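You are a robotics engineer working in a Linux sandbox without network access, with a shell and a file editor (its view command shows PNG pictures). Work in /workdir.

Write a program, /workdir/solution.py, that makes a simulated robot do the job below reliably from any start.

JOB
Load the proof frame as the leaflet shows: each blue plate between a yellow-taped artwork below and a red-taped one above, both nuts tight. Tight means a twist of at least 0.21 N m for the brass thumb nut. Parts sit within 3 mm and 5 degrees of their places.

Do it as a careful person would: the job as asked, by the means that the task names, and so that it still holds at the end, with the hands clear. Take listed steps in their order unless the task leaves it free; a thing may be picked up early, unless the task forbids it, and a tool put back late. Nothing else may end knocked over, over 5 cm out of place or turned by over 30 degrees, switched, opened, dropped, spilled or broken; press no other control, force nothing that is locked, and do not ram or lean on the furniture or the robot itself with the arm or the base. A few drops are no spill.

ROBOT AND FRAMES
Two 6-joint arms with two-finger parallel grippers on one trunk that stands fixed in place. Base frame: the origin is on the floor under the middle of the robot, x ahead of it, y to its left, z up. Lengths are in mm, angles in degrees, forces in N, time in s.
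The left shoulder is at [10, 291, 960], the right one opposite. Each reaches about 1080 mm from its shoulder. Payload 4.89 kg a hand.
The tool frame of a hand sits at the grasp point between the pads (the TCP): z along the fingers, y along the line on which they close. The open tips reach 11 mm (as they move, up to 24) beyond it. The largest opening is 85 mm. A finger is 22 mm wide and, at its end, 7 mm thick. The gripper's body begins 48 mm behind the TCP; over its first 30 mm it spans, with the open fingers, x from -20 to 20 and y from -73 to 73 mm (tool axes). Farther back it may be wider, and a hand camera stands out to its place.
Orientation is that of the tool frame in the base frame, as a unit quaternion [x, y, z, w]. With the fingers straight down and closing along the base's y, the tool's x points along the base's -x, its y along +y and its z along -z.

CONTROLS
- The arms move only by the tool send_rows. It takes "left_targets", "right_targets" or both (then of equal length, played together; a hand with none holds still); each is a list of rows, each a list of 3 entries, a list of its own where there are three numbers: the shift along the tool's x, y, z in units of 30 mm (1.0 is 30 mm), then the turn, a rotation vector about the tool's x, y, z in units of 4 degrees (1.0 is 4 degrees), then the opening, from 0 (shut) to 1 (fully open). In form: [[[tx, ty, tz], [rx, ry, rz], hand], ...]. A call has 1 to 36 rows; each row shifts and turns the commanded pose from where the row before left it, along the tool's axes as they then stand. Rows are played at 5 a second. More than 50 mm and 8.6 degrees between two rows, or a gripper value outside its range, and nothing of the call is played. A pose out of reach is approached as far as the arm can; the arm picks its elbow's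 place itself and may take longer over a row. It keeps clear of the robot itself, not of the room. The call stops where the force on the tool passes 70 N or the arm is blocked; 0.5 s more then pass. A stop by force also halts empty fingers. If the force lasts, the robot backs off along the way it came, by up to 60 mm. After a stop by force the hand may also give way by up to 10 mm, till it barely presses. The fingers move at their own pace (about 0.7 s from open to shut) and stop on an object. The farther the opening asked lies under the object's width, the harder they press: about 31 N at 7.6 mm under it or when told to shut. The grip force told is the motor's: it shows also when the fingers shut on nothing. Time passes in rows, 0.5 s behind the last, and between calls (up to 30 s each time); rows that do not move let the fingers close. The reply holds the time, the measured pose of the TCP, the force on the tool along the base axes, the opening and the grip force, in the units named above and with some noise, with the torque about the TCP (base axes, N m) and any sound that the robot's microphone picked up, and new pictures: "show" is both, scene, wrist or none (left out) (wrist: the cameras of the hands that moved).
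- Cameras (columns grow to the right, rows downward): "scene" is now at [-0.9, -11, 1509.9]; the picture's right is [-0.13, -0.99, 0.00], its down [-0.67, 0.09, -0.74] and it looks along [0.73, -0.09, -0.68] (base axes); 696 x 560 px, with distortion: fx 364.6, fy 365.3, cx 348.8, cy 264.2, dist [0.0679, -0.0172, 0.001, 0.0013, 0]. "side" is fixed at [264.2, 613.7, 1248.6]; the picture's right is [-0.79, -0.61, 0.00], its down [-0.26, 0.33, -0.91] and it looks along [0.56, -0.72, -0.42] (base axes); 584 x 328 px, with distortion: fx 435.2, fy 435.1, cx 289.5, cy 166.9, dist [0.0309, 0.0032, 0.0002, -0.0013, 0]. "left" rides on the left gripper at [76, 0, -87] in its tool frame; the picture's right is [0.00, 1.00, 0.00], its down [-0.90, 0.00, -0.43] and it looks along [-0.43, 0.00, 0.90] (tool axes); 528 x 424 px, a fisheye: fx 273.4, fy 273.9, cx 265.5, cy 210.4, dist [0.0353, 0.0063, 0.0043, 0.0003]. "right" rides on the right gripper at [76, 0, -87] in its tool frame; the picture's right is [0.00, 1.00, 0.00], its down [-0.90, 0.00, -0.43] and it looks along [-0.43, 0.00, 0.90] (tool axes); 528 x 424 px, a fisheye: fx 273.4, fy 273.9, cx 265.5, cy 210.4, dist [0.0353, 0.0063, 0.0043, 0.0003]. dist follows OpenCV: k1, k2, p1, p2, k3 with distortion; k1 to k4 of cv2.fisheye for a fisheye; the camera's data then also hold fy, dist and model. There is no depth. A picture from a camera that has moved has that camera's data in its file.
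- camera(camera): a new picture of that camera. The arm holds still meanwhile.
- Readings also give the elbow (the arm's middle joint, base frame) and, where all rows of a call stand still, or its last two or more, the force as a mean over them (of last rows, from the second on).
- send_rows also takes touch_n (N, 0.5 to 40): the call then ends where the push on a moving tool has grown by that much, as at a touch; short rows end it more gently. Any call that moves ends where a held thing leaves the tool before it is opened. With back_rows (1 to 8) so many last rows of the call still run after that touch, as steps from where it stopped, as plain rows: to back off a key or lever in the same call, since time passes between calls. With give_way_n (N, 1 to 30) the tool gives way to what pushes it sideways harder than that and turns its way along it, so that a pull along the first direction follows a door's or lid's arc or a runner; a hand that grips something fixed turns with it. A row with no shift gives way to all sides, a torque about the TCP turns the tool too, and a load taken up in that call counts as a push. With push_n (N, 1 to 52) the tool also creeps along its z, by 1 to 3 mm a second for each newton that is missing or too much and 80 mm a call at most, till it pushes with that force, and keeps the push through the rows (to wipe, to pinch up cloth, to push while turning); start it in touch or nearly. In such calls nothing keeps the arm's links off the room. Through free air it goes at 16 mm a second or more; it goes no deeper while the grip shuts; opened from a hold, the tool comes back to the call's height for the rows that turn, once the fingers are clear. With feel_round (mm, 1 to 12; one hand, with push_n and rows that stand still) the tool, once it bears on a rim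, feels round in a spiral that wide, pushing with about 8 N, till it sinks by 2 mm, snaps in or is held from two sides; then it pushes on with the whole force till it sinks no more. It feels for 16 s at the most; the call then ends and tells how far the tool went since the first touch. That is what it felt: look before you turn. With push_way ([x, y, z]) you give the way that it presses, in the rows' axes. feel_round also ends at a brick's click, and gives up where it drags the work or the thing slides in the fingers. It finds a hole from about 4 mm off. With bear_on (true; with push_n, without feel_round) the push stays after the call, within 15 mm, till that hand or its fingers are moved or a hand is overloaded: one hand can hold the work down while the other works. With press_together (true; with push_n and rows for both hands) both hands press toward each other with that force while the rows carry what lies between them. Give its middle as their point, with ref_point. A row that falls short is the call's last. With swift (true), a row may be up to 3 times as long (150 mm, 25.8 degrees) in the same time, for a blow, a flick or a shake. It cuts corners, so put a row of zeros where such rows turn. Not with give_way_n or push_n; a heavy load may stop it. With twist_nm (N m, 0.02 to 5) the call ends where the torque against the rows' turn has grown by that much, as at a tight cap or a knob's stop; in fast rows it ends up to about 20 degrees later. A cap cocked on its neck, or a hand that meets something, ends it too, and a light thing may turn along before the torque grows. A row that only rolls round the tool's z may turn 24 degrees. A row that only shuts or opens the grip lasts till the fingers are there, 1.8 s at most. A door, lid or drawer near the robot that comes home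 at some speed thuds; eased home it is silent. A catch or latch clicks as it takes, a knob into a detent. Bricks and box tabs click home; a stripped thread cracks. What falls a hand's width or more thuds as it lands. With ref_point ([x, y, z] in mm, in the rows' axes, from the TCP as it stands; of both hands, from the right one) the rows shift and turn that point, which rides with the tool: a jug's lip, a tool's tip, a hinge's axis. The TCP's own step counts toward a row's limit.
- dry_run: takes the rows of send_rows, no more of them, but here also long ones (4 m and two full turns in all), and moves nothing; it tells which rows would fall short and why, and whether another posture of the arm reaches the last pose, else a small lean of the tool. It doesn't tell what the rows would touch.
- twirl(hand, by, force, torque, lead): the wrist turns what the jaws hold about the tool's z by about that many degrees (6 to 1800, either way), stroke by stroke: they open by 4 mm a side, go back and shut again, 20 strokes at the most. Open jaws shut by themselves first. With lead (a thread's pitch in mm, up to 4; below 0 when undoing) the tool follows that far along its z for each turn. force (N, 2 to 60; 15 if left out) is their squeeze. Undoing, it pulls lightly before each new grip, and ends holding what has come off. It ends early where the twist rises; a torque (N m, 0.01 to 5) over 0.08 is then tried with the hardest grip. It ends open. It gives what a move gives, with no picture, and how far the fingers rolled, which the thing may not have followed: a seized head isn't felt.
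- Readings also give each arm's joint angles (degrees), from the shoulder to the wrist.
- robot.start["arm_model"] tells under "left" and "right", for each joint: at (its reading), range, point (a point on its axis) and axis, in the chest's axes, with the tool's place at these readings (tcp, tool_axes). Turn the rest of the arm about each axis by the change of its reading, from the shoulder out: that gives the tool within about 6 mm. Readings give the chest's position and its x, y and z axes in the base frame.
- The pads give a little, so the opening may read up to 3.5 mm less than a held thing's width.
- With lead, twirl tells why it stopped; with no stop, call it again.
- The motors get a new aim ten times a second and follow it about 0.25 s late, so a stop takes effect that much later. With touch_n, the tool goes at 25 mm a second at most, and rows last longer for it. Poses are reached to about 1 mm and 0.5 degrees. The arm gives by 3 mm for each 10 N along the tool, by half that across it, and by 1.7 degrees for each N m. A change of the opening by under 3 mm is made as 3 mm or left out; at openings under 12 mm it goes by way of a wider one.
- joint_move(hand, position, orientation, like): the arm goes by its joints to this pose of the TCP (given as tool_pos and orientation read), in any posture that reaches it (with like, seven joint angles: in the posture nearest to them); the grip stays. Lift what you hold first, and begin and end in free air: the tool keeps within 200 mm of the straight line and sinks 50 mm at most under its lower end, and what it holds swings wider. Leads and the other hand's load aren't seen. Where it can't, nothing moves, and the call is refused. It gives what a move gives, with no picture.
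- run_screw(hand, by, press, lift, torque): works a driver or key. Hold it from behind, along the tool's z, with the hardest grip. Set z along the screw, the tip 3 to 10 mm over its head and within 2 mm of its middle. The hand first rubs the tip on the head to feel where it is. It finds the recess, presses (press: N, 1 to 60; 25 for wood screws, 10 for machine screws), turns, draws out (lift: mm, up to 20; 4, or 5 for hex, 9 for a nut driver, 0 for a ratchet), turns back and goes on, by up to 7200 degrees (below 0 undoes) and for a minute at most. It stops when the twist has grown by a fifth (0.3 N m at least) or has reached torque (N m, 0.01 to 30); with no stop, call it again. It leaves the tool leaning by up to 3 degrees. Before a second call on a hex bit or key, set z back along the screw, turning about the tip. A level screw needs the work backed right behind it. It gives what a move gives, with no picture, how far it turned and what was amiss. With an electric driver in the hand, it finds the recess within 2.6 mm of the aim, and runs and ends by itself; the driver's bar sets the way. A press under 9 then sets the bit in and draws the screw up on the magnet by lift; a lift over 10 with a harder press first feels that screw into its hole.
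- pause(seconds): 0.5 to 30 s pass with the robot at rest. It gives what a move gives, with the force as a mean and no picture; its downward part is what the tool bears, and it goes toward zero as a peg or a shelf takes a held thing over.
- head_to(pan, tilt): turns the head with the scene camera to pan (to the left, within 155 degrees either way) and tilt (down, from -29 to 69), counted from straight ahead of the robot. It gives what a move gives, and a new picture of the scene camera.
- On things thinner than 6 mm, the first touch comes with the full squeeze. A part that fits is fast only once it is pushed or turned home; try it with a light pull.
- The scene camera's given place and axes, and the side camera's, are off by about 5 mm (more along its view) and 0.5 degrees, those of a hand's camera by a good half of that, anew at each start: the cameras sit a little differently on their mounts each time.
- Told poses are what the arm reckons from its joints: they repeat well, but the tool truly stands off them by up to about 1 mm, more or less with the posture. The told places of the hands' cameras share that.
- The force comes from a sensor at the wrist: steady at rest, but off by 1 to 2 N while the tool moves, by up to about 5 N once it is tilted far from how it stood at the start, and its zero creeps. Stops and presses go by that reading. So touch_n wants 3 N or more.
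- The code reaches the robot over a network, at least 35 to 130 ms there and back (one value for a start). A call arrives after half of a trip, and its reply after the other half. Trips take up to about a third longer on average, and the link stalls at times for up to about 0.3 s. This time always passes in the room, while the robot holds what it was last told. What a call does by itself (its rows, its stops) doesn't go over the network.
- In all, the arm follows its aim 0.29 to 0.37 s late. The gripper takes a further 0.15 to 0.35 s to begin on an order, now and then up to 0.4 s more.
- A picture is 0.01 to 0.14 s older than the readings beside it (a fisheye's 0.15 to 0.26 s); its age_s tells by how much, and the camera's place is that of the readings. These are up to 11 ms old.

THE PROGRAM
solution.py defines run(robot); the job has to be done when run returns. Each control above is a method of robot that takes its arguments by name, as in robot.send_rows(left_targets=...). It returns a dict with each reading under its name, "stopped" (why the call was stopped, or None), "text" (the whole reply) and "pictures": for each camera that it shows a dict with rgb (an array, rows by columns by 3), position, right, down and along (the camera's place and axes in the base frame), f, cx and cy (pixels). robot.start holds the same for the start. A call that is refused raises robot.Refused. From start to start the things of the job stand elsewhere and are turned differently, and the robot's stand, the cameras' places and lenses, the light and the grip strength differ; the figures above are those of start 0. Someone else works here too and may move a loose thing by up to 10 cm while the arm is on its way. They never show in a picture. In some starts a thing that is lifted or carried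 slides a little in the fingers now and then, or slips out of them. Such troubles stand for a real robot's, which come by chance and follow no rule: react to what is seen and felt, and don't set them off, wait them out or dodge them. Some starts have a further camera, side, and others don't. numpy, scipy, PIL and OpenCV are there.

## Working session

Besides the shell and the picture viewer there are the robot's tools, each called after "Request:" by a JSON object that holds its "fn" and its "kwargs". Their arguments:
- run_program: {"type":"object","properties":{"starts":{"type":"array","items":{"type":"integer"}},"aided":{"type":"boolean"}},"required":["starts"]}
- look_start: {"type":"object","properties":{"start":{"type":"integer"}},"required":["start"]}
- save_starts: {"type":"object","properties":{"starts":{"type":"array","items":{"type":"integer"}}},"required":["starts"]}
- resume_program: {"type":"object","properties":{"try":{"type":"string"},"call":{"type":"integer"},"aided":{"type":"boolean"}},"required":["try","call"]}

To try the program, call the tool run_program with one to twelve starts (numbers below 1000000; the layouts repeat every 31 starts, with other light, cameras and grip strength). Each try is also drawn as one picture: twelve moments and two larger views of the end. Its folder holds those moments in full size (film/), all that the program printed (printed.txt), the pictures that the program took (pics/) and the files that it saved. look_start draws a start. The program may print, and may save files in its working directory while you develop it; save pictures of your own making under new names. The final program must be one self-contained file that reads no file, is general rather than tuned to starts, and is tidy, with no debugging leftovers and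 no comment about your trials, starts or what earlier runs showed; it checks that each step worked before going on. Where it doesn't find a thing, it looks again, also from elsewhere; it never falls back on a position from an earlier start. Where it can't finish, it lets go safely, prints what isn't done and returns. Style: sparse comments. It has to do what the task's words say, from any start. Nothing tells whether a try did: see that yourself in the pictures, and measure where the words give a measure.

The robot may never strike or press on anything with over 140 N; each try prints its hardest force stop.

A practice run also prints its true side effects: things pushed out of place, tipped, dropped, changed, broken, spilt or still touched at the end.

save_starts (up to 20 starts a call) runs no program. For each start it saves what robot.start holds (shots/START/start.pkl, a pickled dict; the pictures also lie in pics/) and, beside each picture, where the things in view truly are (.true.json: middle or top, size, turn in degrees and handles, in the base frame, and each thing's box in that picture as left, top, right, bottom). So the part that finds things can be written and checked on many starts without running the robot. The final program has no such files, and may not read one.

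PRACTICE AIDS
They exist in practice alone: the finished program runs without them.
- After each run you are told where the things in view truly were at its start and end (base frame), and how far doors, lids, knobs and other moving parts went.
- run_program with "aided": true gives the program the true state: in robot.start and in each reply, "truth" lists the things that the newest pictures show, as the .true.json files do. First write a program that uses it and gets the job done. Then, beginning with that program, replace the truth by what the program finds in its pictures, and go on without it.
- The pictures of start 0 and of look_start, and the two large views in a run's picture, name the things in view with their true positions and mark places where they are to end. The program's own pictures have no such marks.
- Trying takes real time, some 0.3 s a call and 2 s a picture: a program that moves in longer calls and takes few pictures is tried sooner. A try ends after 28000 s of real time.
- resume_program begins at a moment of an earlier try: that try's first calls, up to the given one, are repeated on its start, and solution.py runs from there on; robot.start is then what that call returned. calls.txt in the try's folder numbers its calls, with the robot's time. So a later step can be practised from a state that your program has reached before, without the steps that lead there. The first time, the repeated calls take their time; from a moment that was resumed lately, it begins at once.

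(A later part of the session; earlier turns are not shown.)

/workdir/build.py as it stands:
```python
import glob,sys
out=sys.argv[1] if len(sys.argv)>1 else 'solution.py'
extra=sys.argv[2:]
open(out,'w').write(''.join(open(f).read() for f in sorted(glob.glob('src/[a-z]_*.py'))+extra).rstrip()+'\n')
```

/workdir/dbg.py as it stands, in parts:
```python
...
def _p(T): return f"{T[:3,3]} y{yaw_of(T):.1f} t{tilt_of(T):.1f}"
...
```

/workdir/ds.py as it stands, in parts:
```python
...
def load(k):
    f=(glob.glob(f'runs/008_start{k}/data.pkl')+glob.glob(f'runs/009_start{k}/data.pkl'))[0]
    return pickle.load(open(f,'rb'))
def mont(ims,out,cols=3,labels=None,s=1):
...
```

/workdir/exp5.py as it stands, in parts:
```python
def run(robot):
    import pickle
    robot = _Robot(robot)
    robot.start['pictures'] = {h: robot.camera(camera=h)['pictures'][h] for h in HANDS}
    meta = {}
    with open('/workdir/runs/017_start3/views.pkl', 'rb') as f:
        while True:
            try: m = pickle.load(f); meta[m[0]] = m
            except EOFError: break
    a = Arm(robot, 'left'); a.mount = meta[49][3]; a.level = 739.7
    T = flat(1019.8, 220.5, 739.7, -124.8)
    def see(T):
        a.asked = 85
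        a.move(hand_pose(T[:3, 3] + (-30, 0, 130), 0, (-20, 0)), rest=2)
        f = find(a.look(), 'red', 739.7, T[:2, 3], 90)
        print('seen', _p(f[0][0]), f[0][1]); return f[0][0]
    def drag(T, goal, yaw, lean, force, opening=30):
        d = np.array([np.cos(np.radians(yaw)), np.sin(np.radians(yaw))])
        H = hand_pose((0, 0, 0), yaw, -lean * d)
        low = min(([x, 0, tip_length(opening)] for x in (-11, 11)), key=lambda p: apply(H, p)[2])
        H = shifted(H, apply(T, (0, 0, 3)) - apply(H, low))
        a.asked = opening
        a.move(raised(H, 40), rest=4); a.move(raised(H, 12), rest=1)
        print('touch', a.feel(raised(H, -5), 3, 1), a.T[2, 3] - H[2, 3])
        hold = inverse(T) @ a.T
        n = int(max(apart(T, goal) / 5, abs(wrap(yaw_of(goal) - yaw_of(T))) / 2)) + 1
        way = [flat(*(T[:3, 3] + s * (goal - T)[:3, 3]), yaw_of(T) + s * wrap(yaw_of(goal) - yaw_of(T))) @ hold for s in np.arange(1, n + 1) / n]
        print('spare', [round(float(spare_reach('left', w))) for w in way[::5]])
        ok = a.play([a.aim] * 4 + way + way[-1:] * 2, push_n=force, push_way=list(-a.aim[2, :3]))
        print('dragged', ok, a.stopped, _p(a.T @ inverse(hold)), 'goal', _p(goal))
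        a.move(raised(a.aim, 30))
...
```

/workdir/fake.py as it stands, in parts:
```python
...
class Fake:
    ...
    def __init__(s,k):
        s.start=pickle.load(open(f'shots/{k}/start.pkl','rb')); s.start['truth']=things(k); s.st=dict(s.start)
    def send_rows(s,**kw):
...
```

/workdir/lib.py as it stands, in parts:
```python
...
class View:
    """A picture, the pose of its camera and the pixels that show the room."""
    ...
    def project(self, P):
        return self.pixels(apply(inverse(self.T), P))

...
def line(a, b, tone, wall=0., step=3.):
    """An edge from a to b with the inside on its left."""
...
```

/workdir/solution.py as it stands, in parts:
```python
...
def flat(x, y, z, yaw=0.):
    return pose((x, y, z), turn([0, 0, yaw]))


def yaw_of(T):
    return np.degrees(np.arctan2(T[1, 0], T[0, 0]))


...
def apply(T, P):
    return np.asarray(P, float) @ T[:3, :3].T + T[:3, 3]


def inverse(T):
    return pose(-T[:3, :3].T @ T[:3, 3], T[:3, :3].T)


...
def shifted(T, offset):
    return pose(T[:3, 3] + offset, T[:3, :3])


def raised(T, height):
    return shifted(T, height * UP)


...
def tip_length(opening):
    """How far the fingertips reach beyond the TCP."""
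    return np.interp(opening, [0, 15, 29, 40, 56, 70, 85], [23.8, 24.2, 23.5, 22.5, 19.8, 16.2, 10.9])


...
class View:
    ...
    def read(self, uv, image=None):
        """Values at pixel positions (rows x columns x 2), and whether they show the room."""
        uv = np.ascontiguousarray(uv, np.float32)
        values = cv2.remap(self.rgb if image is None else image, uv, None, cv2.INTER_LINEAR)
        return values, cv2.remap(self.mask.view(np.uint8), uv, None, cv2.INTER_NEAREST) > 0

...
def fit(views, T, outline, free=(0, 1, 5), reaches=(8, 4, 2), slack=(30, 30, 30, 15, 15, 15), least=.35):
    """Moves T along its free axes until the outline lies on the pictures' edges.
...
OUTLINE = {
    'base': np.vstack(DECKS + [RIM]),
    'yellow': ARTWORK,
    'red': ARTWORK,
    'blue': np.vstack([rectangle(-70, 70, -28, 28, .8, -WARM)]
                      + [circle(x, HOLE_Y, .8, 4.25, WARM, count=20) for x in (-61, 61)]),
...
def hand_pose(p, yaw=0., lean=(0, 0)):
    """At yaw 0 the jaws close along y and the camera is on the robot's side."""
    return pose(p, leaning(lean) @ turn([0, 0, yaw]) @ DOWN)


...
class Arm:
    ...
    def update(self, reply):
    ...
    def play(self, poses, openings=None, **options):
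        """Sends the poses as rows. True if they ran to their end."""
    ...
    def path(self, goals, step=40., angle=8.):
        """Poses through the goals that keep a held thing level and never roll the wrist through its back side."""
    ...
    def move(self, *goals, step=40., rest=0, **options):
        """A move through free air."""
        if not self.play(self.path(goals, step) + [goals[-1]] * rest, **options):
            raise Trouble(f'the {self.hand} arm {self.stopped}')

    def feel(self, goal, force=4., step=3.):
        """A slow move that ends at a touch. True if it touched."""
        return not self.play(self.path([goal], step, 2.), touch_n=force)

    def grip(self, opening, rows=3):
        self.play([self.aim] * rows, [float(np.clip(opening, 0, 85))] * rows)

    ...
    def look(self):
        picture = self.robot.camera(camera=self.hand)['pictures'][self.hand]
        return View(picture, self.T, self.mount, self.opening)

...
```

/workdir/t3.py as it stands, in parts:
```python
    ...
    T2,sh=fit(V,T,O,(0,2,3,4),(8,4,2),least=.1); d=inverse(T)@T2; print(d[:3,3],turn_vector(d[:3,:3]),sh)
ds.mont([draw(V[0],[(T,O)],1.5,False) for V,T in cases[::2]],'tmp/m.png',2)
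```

```bash
cd /workdir && grep "took blue" runs/017_start3/log.txt | cut -c1-200; python - <<'EOF'
s=open('exp5.py').read()
head=s[:s.index('    def drag')]
open('exp6.py','w').write(head+'''
    def push(T, c, n, stroke, yaw, lean, radius=50):
        d = np.array([np.cos(np.radians(yaw)), np.sin(np.radians(yaw))])
        H = hand_pose((0, 0, 0), yaw, -lean * d)
        low = min(([x, 0, tip_length(0)] for x in (-11, 11)), key=lambda p: apply(H, p)[2])
        c, n = np.r_[c, 0.], np.r_[n, 0.]
        H = shifted(H, -apply(H, low))
        a.asked = 0
        start = shifted(H, apply(T, c - 16 * n))
        a.move(raised(start, 50), rest=4); a.move(raised(start, 8), rest=1)
        print('touch', a.feel(raised(start, -5), 3, 1), a.T[2, 3] - start[2, 3])
        H = raised(H, a.T[2, 3] - start[2, 3] + .5)
        step = flat(*n, np.degrees(np.cross(c, n)[2] / radius ** 2))
        way, S = [], T
        for k in range(stroke):
            S = S @ step
            if k % 3 == 2: way.append(shifted(H, apply(S, c - 5 * n)))
        ok = a.play(a.path([way[0]], 5) + way + way[-1:])
        print('pushed', ok, a.stopped, 'predicted', _p(S))
        a.move(raised(a.aim, 30))
    push(T, (55, 28), (0, -1), 21, -10, 28)
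    T = see(T)
    push(T, (70, 0), (-1, 0), 30, -60, 25) if 0 else push(T, (-70, 0), (1, 0), 18, -10, 35)
    T = see(T)
    push(T, (-55, 28), (0, -1), 15, -10, 32)
    T = see(T)
''')
open('exp7.py','w').write(head.replace("'red'","'blue'").replace('(-20, 0)','(0, 0)')+'''
    a.asked = 0
    a.move(hand_pose((780, 400, 850), 0), rest=1)
    a.move(hand_pose((780, 400, 775), 0), rest=1)
    a.grip(70, 5); a.move(raised(a.aim, 60))
    T = flat(780, 400, 739.7, 0)
    for press in (0, 4, 10):
        T = see(T)
        yaw = (yaw_of(T) + 90) % 180 - 90
        H = hand_pose(apply(T, (0, 0, tip_length(56))), yaw)
        a.asked = 62
        a.move(raised(H, 40), rest=4); a.move(raised(H, 8), rest=1)
        a.feel(raised(H, -6), 3, 1); print('touch', a.T[2, 3] - H[2, 3], a.opening)
        if press:
            a.play([a.aim] * 10, push_n=press); print('pressed', a.T[2, 3] - H[2, 3], a.opening)
            a.play([a.aim] * 12, [58] * 6 + [53] * 6, push_n=press)
        else:
            a.play([a.aim] * 12, [58] * 6 + [53] * 6)
        print('pinched', a.opening, a.T[2, 3] - H[2, 3], a.stopped)
        a.play(a.path([raised(a.aim, 20)], 5) + [raised(a.aim, 20)] * 3); print('lifted', a.opening, a.stopped)
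        if a.opening > 55:
            a.grip(0, 5); print('hard', a.opening)
            a.play(a.path([raised(a.aim, -15)], 5))
        a.grip(70, 5); a.move(raised(a.aim, 60))
''')
EOF
python build.py solution.py dbg.py exp6.py
```

```text
[172 p42 341s]   took blue op 55.9 hold [-4.1  0.5 15.9]
[192 p46 379s]   took blue op 55.9 hold [ 0.7  0.1 13.4]
```

Request:
{"fn": "resume_program", "kwargs": {"try": "runs/017_start3", "call": 203}}

```text
start 3: the program ran to its end; ended at 442 s after 23 calls; force stops 0; side effects: none; picture: runs/019_start3/film.png
truly, at the start (base frame, mm): proof frame base middle [833.0, -79.0, 771.0], turned -93.0 degrees; yellow-taped lower artwork middle [695.0, 176.0, 753.0], turned -86.0 degrees; red-taped upper artwork middle [1019.0, 221.0, 741.0], turned -125.0 degrees; small blue test plate middle [805.0, 247.0, 754.0], turned -89.0 degrees; register pin middle [700.0, 77.0, 757.0], turned -90.0 degrees; register pin middle [700.0, 32.0, 757.0], turned -90.0 degrees; yellow-taped lower artwork middle [933.0, -449.0, 755.0], turned -81.0 degrees; red-taped upper artwork middle [824.0, -378.0, 753.0], turned -87.0 degrees; small blue test plate middle [666.0, -448.0, 754.0], turned -91.0 degrees; register pin middle [700.0, -13.0, 757.0], turned -90.0 degrees; register pin middle [700.0, -58.0, 757.0], turned -90.0 degrees; orange light meter middle [660.0, -17.0, 750.0], turned 157.0 degrees; clear pressure lid middle [940.0, -100.0, 758.0], turned -90.0 degrees; brass thumb nut middle [655.0, -86.0, 747.0], turned -79.0 degrees; brass thumb nut middle [673.0, -284.0, 747.0], turned 84.0 degrees
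truly, at the end (base frame, mm): proof frame base middle [833.0, -79.0, 771.0], turned -93.0 degrees; yellow-taped lower artwork middle [838.0, 16.0, 770.0], turned -93.0 degrees; red-taped upper artwork middle [1016.0, 259.0, 741.0], turned -138.0 degrees; small blue test plate middle [839.0, 16.0, 772.0], turned -93.0 degrees; register pin middle [858.0, 76.0, 770.0], turned 177.0 degrees; register pin middle [851.0, -46.0, 770.0], turned -75.0 degrees; red-taped upper artwork middle [824.0, -378.0, 753.0], turned -87.0 degrees; small blue test plate middle [828.0, -174.0, 772.0], turned -93.0 degrees; orange light meter middle [832.0, -79.0, 763.0], turned -116.0 degrees; clear pressure lid middle [940.0, -100.0, 758.0], turned -90.0 degrees; brass thumb nut middle [655.0, -86.0, 747.0], turned -79.0 degrees; brass thumb nut middle [673.0, -284.0, 747.0], turned 84.0 degrees; proof frame leaflet middle [1084.0, -91.0, 873.0], turned -89.0 degrees; sample box leaflet middle [1086.0, 595.0, 873.0], turned -90.0 degrees
touch True 0.32166009931279405
pushed True None predicted [1005.7  235.8  739.7] y-151.3 t0.0
seen [1020.1  241.1  739.4] y-153.6 t0.0 1.0
touch True 0.6530427701550252
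pushed True None predicted [1004.   233.1  739.4] y-153.6 t0.0
seen [1020.5  239.8  739.9] y-153.8 t0.1 1.0
touch True 0.33356896124746527
pushed True None predicted [1011.9  252.   739.9] y-134.9 t0.1
seen [1015.9  258.7  739.8] y-137.3 t0.2 1.0
```

```bash
cd /workdir && python - <<'EOF'
s=open('exp7.py').read()
s=s.replace("a.move(hand_pose((780, 400, 850), 0), rest=1)","a.move(hand_pose((780, 400, 850), -89), rest=1)").replace("a.move(hand_pose((780, 400, 775), 0), rest=1)","a.move(hand_pose((780, 400, 770), -89), rest=1)").replace("T = flat(780, 400, 739.7, 0)","T = flat(780, 400, 739.7, -89)")
open('exp7.py','w').write(s)
EOF
python build.py solution.py dbg.py exp7.py
```

```text
(no output)
```

Request:
{"fn": "resume_program", "kwargs": {"try": "runs/017_start3", "call": 192}}

```text
start 3: the program ran to its end; ended at 461 s after 35 calls; force stops 0; side effects: none; picture: runs/020_start3/film.png
truly, at the start (base frame, mm): proof frame base middle [833.0, -79.0, 771.0], turned -93.0 degrees; yellow-taped lower artwork middle [695.0, 176.0, 753.0], turned -86.0 degrees; red-taped upper artwork middle [1019.0, 221.0, 741.0], turned -125.0 degrees; small blue test plate middle [805.0, 247.0, 754.0], turned -89.0 degrees; register pin middle [700.0, 77.0, 757.0], turned -90.0 degrees; register pin middle [700.0, 32.0, 757.0], turned -90.0 degrees; yellow-taped lower artwork middle [933.0, -449.0, 755.0], turned -81.0 degrees; red-taped upper artwork middle [824.0, -378.0, 753.0], turned -87.0 degrees; small blue test plate middle [666.0, -448.0, 754.0], turned -91.0 degrees; register pin middle [700.0, -13.0, 757.0], turned -90.0 degrees; register pin middle [700.0, -58.0, 757.0], turned -90.0 degrees; orange light meter middle [660.0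, -17.0, 750.0], turned 157.0 degrees; clear pressure lid middle [940.0, -100.0, 758.0], turned -90.0 degrees; brass thumb nut middle [655.0, -86.0, 747.0], turned -79.0 degrees; brass thumb nut middle [673.0, -284.0, 747.0], turned 84.0 degrees
truly, at the end (base frame, mm): proof frame base middle [833.0, -79.0, 771.0], turned -93.0 degrees; yellow-taped lower artwork middle [838.0, 16.0, 770.0], turned -93.0 degrees; red-taped upper artwork middle [1019.0, 221.0, 741.0], turned -125.0 degrees; small blue test plate middle [781.0, 399.0, 740.0], turned 92.0 degrees; register pin middle [858.0, 76.0, 770.0], turned 177.0 degrees; register pin middle [851.0, -46.0, 770.0], turned -72.0 degrees; yellow-taped lower artwork middle [828.0, -174.0, 770.0], turned -93.0 degrees; red-taped upper artwork middle [824.0, -378.0, 753.0], turned -87.0 degrees; small blue test plate middle [828.0, -174.0, 772.0], turned -93.0 degrees; register pin middle [846.0, -114.0, 770.0], turned -138.0 degrees; register pin middle [839.0, -236.0, 770.0], turned 177.0 degrees; orange light meter middle [832.0, -79.0, 763.0], turned -116.0 degrees; clear pressure lid middle [940.0, -100.0, 758.0], turned -90.0 degrees; brass thumb nut middle [655.0, -86.0, 747.0], turned -79.0 degrees; brass thumb nut middle [673.0, -284.0, 747.0], turned 84.0 degrees; red mesh tin middle [755.0, 740.0, 749.0], turned -90.0 degrees
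seen [779.7 399.5 739.3] y91.4 t0.8 1.0
touch -0.5637513559643139 62.4
pinched 53.6 1.8362486440356633 None
lifted 53.2 None
seen [780.2 399.4 739.1] y91.7 t0.8 1.0
touch -0.47669308752529105 62.4
pressed -0.6766930875252228 62.4
pinched 52.9 2.323306912474777 None
lifted 52.9 None
seen [780.8 399.6 739.2] y91.8 t0.8 1.0
touch -0.44467890360590445 62.1
pressed -0.7446789036059727 62.4
pinched 53.2 2.0553210963940955 stopped in row 12 (left hand): the held thing left the tool; the commanded pose is now the measured one
lifted 53.2 None
```

```bash
cd /workdir && python - <<'EOF'
s=open('exp7.py').read()
s=s[:s.index('    for press in')]
s+='''
    for ask in (56.1, 55.8, 55.5, 55.2, 54.8, 54.3):
        T = see(T)
        yaw = (yaw_of(T) + 179) % 180 - 179
        H = hand_pose(apply(T, (0, 0, tip_length(56))), yaw)
        a.asked = 60
        a.move(raised(H, 40), rest=4); a.move(raised(H, 8), rest=1)
        a.feel(raised(H, -6), 3, 1); z0 = a.T[2, 3] - H[2, 3]
        r = a.robot.send_rows(left_targets=[[[0, 0, 0], [0, 0, 0], ask / 85]] * 8); a.update(r); a.aim = a.T; a.asked = ask
        print(ask, 'touch', round(z0, 2), 'pinched', a.opening, r['left_gripper_force'], r['left_force'], round(a.T[2, 3] - H[2, 3], 2), a.stopped)
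        hold = inverse(T) @ a.T
        a.play(a.path([raised(a.aim, 20)], 4) + [raised(a.aim, 20)] * 3)
        E = a.T @ inverse(hold); v = a.look()
        print('   lifted', a.opening, a.stopped, 'share up', round(fit([v], E, OUTLINE['blue'])[1], 2), 'down', round(fit([v], T, OUTLINE['blue'])[1], 2))
        a.play(a.path([raised(a.aim, -16)], 5))
        a.grip(70, 5); a.move(raised(a.aim, 60))
'''
e6=open('exp6.py').read()
s+=e6[e6.index('    def push'):e6.index('    push(T, (55')].replace('+ .5)','+ .0)')
s+='''    T = see(T)
    y = 1 if T[0, 1] > 0 else -1
    push(T, (40, 28 * y), (0, -y), 21, 0, 0)
    T = see(T)
    push(T, (-40, 28 * y), (0, -y), 21, 0, 25)
    T = see(T)
'''
open('exp8.py','w').write(s)
EOF
python build.py solution.py dbg.py exp8.py
```

```text
(no output)
```

Request:
{"fn": "resume_program", "kwargs": {"try": "runs/017_start3", "call": 192}}

```text
start 3: the program ran to its end; ended at 549 s after 88 calls; force stops 0; side effects: none; picture: runs/021_start3/film.png
truly, at the start (base frame, mm): proof frame base middle [833.0, -79.0, 771.0], turned -93.0 degrees; yellow-taped lower artwork middle [695.0, 176.0, 753.0], turned -86.0 degrees; red-taped upper artwork middle [1019.0, 221.0, 741.0], turned -125.0 degrees; small blue test plate middle [805.0, 247.0, 754.0], turned -89.0 degrees; register pin middle [700.0, 77.0, 757.0], turned -90.0 degrees; register pin middle [700.0, 32.0, 757.0], turned -90.0 degrees; yellow-taped lower artwork middle [933.0, -449.0, 755.0], turned -81.0 degrees; red-taped upper artwork middle [824.0, -378.0, 753.0], turned -87.0 degrees; small blue test plate middle [666.0, -448.0, 754.0], turned -91.0 degrees; register pin middle [700.0, -13.0, 757.0], turned -90.0 degrees; register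 pin middle [700.0, -58.0, 757.0], turned -90.0 degrees; orange light meter middle [660.0, -17.0, 750.0], turned 157.0 degrees; clear pressure lid middle [940.0, -100.0, 758.0], turned -90.0 degrees; brass thumb nut middle [655.0, -86.0, 747.0], turned -79.0 degrees; brass thumb nut middle [673.0, -284.0, 747.0], turned 84.0 degrees
truly, at the end (base frame, mm): proof frame base middle [833.0, -79.0, 771.0], turned -93.0 degrees; yellow-taped lower artwork middle [838.0, 16.0, 770.0], turned -93.0 degrees; red-taped upper artwork middle [1019.0, 221.0, 741.0], turned -125.0 degrees; small blue test plate middle [758.0, 401.0, 740.0], turned 81.0 degrees; register pin middle [858.0, 76.0, 770.0], turned 177.0 degrees; register pin middle [851.0, -46.0, 770.0], turned -72.0 degrees; yellow-taped lower artwork middle [828.0, -174.0, 770.0], turned -93.0 degrees; red-taped upper artwork middle [824.0, -378.0, 753.0], turned -87.0 degrees; small blue test plate middle [828.0, -174.0, 772.0], turned -93.0 degrees; register pin middle [846.0, -114.0, 770.0], turned -138.0 degrees; orange light meter middle [832.0, -79.0, 763.0], turned -116.0 degrees; clear pressure lid middle [940.0, -100.0, 758.0], turned -90.0 degrees; brass thumb nut middle [655.0, -86.0, 747.0], turned -79.0 degrees; brass thumb nut middle [673.0, -284.0, 747.0], turned 84.0 degrees; red mesh tin middle [755.0, 740.0, 749.0], turned -90.0 degrees; sample box leaflet middle [1086.0, 595.0, 873.0], turned -90.0 degrees
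seen [780.  399.2 739.1] y92.1 t0.8 1.0
56.1 touch 0.05 pinched 56.4 0.1 [1.3, -0.4, 2.5] 0.75 None
   lifted 56.4 None share up 0.38 down 0.88
seen [780.1 399.3 739.1] y92.0 t0.7 1.0
55.8 touch 0.02 pinched 56.4 0.3 [0.6, -0.1, 2.4] 0.82 None
   lifted 56.4 None share up 0.38 down 0.95
seen [780.3 399.4 739. ] y92.1 t0.6 1.0
55.5 touch 0.23 pinched 55.6 0.8 [0.6, 0.4, 2.8] 1.23 None
   lifted 55.3 None share up 0.36 down 0.88
seen [781.1 399.4 739. ] y92.0 t0.6 1.0
55.2 touch -0.08 pinched 55.6 0.1 [0.0, -0.3, 2.5] 1.32 None
   lifted 55.3 None share up 0.38 down 0.9
seen [781.  399.4 739.1] y92.2 t0.8 1.0
54.8 touch -0.16 pinched 55.6 0.3 [0.6, -0.3, 2.3] 1.04 None
   lifted 55.6 None share up 0.38 down 0.88
seen [781.  399.3 738.9] y92.2 t0.8 1.0
54.3 touch -0.2 pinched 54.7 0.6 [0.2, 0.3, 2.7] 1.8 None
   lifted 54.4 None share up 0.35 down 0.82
seen [781.5 399.2 739.4] y92.2 t0.7 1.0
touch True 2.519606692858929
pushed True None predicted [761.  395.1 739.6] y111.4 t0.7
seen [779.6 399.5 739.1] y93.0 t0.8 1.0
touch True 1.3967462329126192
pushed True None predicted [758.8 401.8 739.4] y73.7 t0.8
seen [758. 401. 739.] y81.1 t0.9 1.0
```

```bash
cd /workdir && cat t_plan.py | cut -c1-220; cat dv.py | cut -c1-200 | head -40; python - <<'EOF'
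import pickle, numpy as np, cv2, ds
from dv import *
ims=[]
for k in (4,8,11,15,6,9):
    st=pickle.load(open(f'shots/{k}/start.pkl','rb'))
    v=View(st['pictures']['scene'])
    Y,X=np.meshgrid(np.arange(700,-801,-2.5),np.arange(1300,499,-2.5))
    c,_=v.read(v.project(np.stack([X,Y,0*X+740],-1)))
    im=np.clip(c*170,0,255).astype(np.uint8).copy()
    for x in range(600,1301,100): cv2.line(im,(0,int((1300-x)/2.5)),(12,int((1300-x)/2.5)),(255,0,0)); cv2.putText(im,str(x),(14,int((1300-x)/2.5)+4),0,.35,(255,0,0))
    for y in range(-700,701,100): cv2.line(im,(int((700-y)/2.5),305),(int((700-y)/2.5),320),(255,0,0)); cv2.putText(im,str(y),(int((700-y)/2.5)-12,300),0,.33,(255,0,0))
    ims.append(im)
ds.mont(ims,'tmp/m.png',2,[4,8,11,15,6,9],s=1.2)
EOF
```

```text
from dv import *
import time,types
KEY={'yellow':'yellow','red':'red-t','blue':'blue','nut':'nut','meter':'meter','lid':'lid'}
def world(k,tr=None):
    from fake import Fake
    j=Job(Fake(0)); tr=tr or alltruth(k)
    b=[t for t in tr if 'base' in t['name']][0]; lid=[t for t in tr if 'lid' in t['name']][0]['centre']
    j.base=Thing('base',flat(*b['centre'][:2],740,b['yaw'])); j.holder=Thing('holder',flat(lid[0]-240,lid[1]+110,740,90))
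    st=flat(*lid[:2],740,-90); j.wall=lid[1]-265
    j.fixtures=[j.holder,Thing('stand',st),Thing('leaflet',st@LEAFLET_BEHIND_STAND)]+[Thing('rack',flat(lid[0]-135,lid[1]+335*s,740)) for s in (-1,1)]
    j.loose=[Thing('pin',j.holder.T@pose((x,0,0))) for x in SOCKETS]
    for kind,key in KEY.items():
        for t in tr:
            if key in t['name']:
                c=np.array(t['centre'],float); T=flat(*c,t['yaw']); tilt=t.get('tilt',0)
                if tilt>15: T=T@pose(R=turn([-tilt,0,0]))
                elif tilt>3:
                    ry=lid[1]+335*np.sign(c[1]-lid[1]); T=T@pose(R=turn([0,tilt*np.sign(ry-c[1]),0]))
                T=T@pose((0,0,-SIZE[kind][2]/2))
                if tilt<=3: T[2,3]=754 if T[2,3]>748 else 740
                j.loose.append(Thing(kind,T))
    return j
def desc(g,thing):
    y,l=yaw_and_lean(g.tool); y2,l2=yaw_and_lean(g.goal@g.hold)
    return f"{g.hand[0].upper()}{g.cost:.0f}[y{y:.0f} l{l[0]:.0f},{l[1]:.0f} x{g.hold[0,3]:.0f} o{g.opening:.0f}]"
def sim(j,verbose=True):
    out=[];bad=0
    for kind,places in STEPS:
        seats=[pose(p) for p in places]; o=[]
        for _ in range(8):
            if not seats: break
            end=max if j.arm.hand=='left' else min
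            thing=end(j.known(kind),key=lambda t:t.T[1,3]); seat=end(seats,key=lambda s:(j.base.T@s)[1,3])
            g=j.to_seat(thing,seat)
            if g: j.loose.remove(thing); j.seated.append((kind,seat)); seats=[s for s in seats if s is not seat]; o.append(desc(g,thing) if g.cost>25 else g.hand[0].upper())
            else:
                g=j.to_rest(thing,seat)
                if not g: o.append(f'FAIL{thing.T[:3,3].round()}'); bad+=1; j.loose.remove(thing); seats=[s for s in seats if s is not seat]; continue
                o.append('relay'+desc(g,thing)+f'->{g.goal[:2,3].round()}'); thing.T=g.goal
            j.arm=j.arms[g.hand]
        out.append(kind+' '+' '.join(o))
    return ' | '.join(out)
if __name__=='__main__':
    for k in map(int,sys.argv[1:]):
        t0=time.time(); print(k,sim(world(k)),round(time.time()-t0))
import subprocess,importlib,sys,numpy as np,cv2,pickle,glob
subprocess.run([sys.executable,'build.py','lib.py'])
from lib import *
import lib,ds
np.set_printoptions(precision=2,suppress=True,linewidth=200)
def toolpose(r,h): return pose(r[h+'_tool_pos'],Rotation.from_quat(r[h+'_orientation']).as_matrix())
def truth(d):
    T=d['truth']; return T['things'] if isinstance(T,dict) else T
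def alltruth(k):
    from truth import things
    return things(k)
def mounts(D):
    M={}
    for h in HANDS:
        d=[d for d in D if d['hand']==h][0]; M[h]=inverse(toolpose(d['read'],h))@camera_pose(d['pic'])
    return M
def mkview(d,M):
    h=d['hand']
    if h is None: return View(d['pic'])
    return View(d['pic'],toolpose(d['read'],h),M[h],d['read'][h+'_opening'])
def img(v,gain=170): return np.clip(v.rgb*gain,0,255).astype(np.uint8)
def draw(v,items,s=2,mask=True,crop=None):
    im=img(v)
    if mask:
        e=v.mask^ndimage.binary_erosion(v.mask); im[e]=(0,255,0)
    im=cv2.resize(im,None,fx=s,fy=s,interpolation=cv2.INTER_CUBIC)
    for T,o in items:
        for u in v.project(apply(T,o[:,:3])):
            q=((u+.5)*s-.5)
            if np.abs(q).max()<5000: cv2.circle(im,(int(round(q[0])),int(round(q[1]))),1,(255,0,255),-1)
    if crop is not None:
        c=(v.project(np.array(crop[0],float))*s).astype(int); r=crop[1]*s
        im=cv2.copyMakeBorder(im,4*r,4*r,4*r,4*r,cv2.BORDER_CONSTANT); c=np.clip(c,-3*r,np.array(im.shape[1::-1])-5*r)+4*r
        im=im[c[1]-r:c[1]+r,c[0]-r:c[0]+r]
    return im
def rectify(v,T,w,h,res=.25,gain=170):
    X,Y=np.meshgrid(np.arange(-w/2,w/2,res),np.arange(h/2,-h/2,-res))
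    val,seen=v.read(v.project(apply(T,np.stack([X,Y,0*X],-1))))
    return np.clip(val*gain,0,255).astype(np.uint8),seen
def calibrated(k):
```

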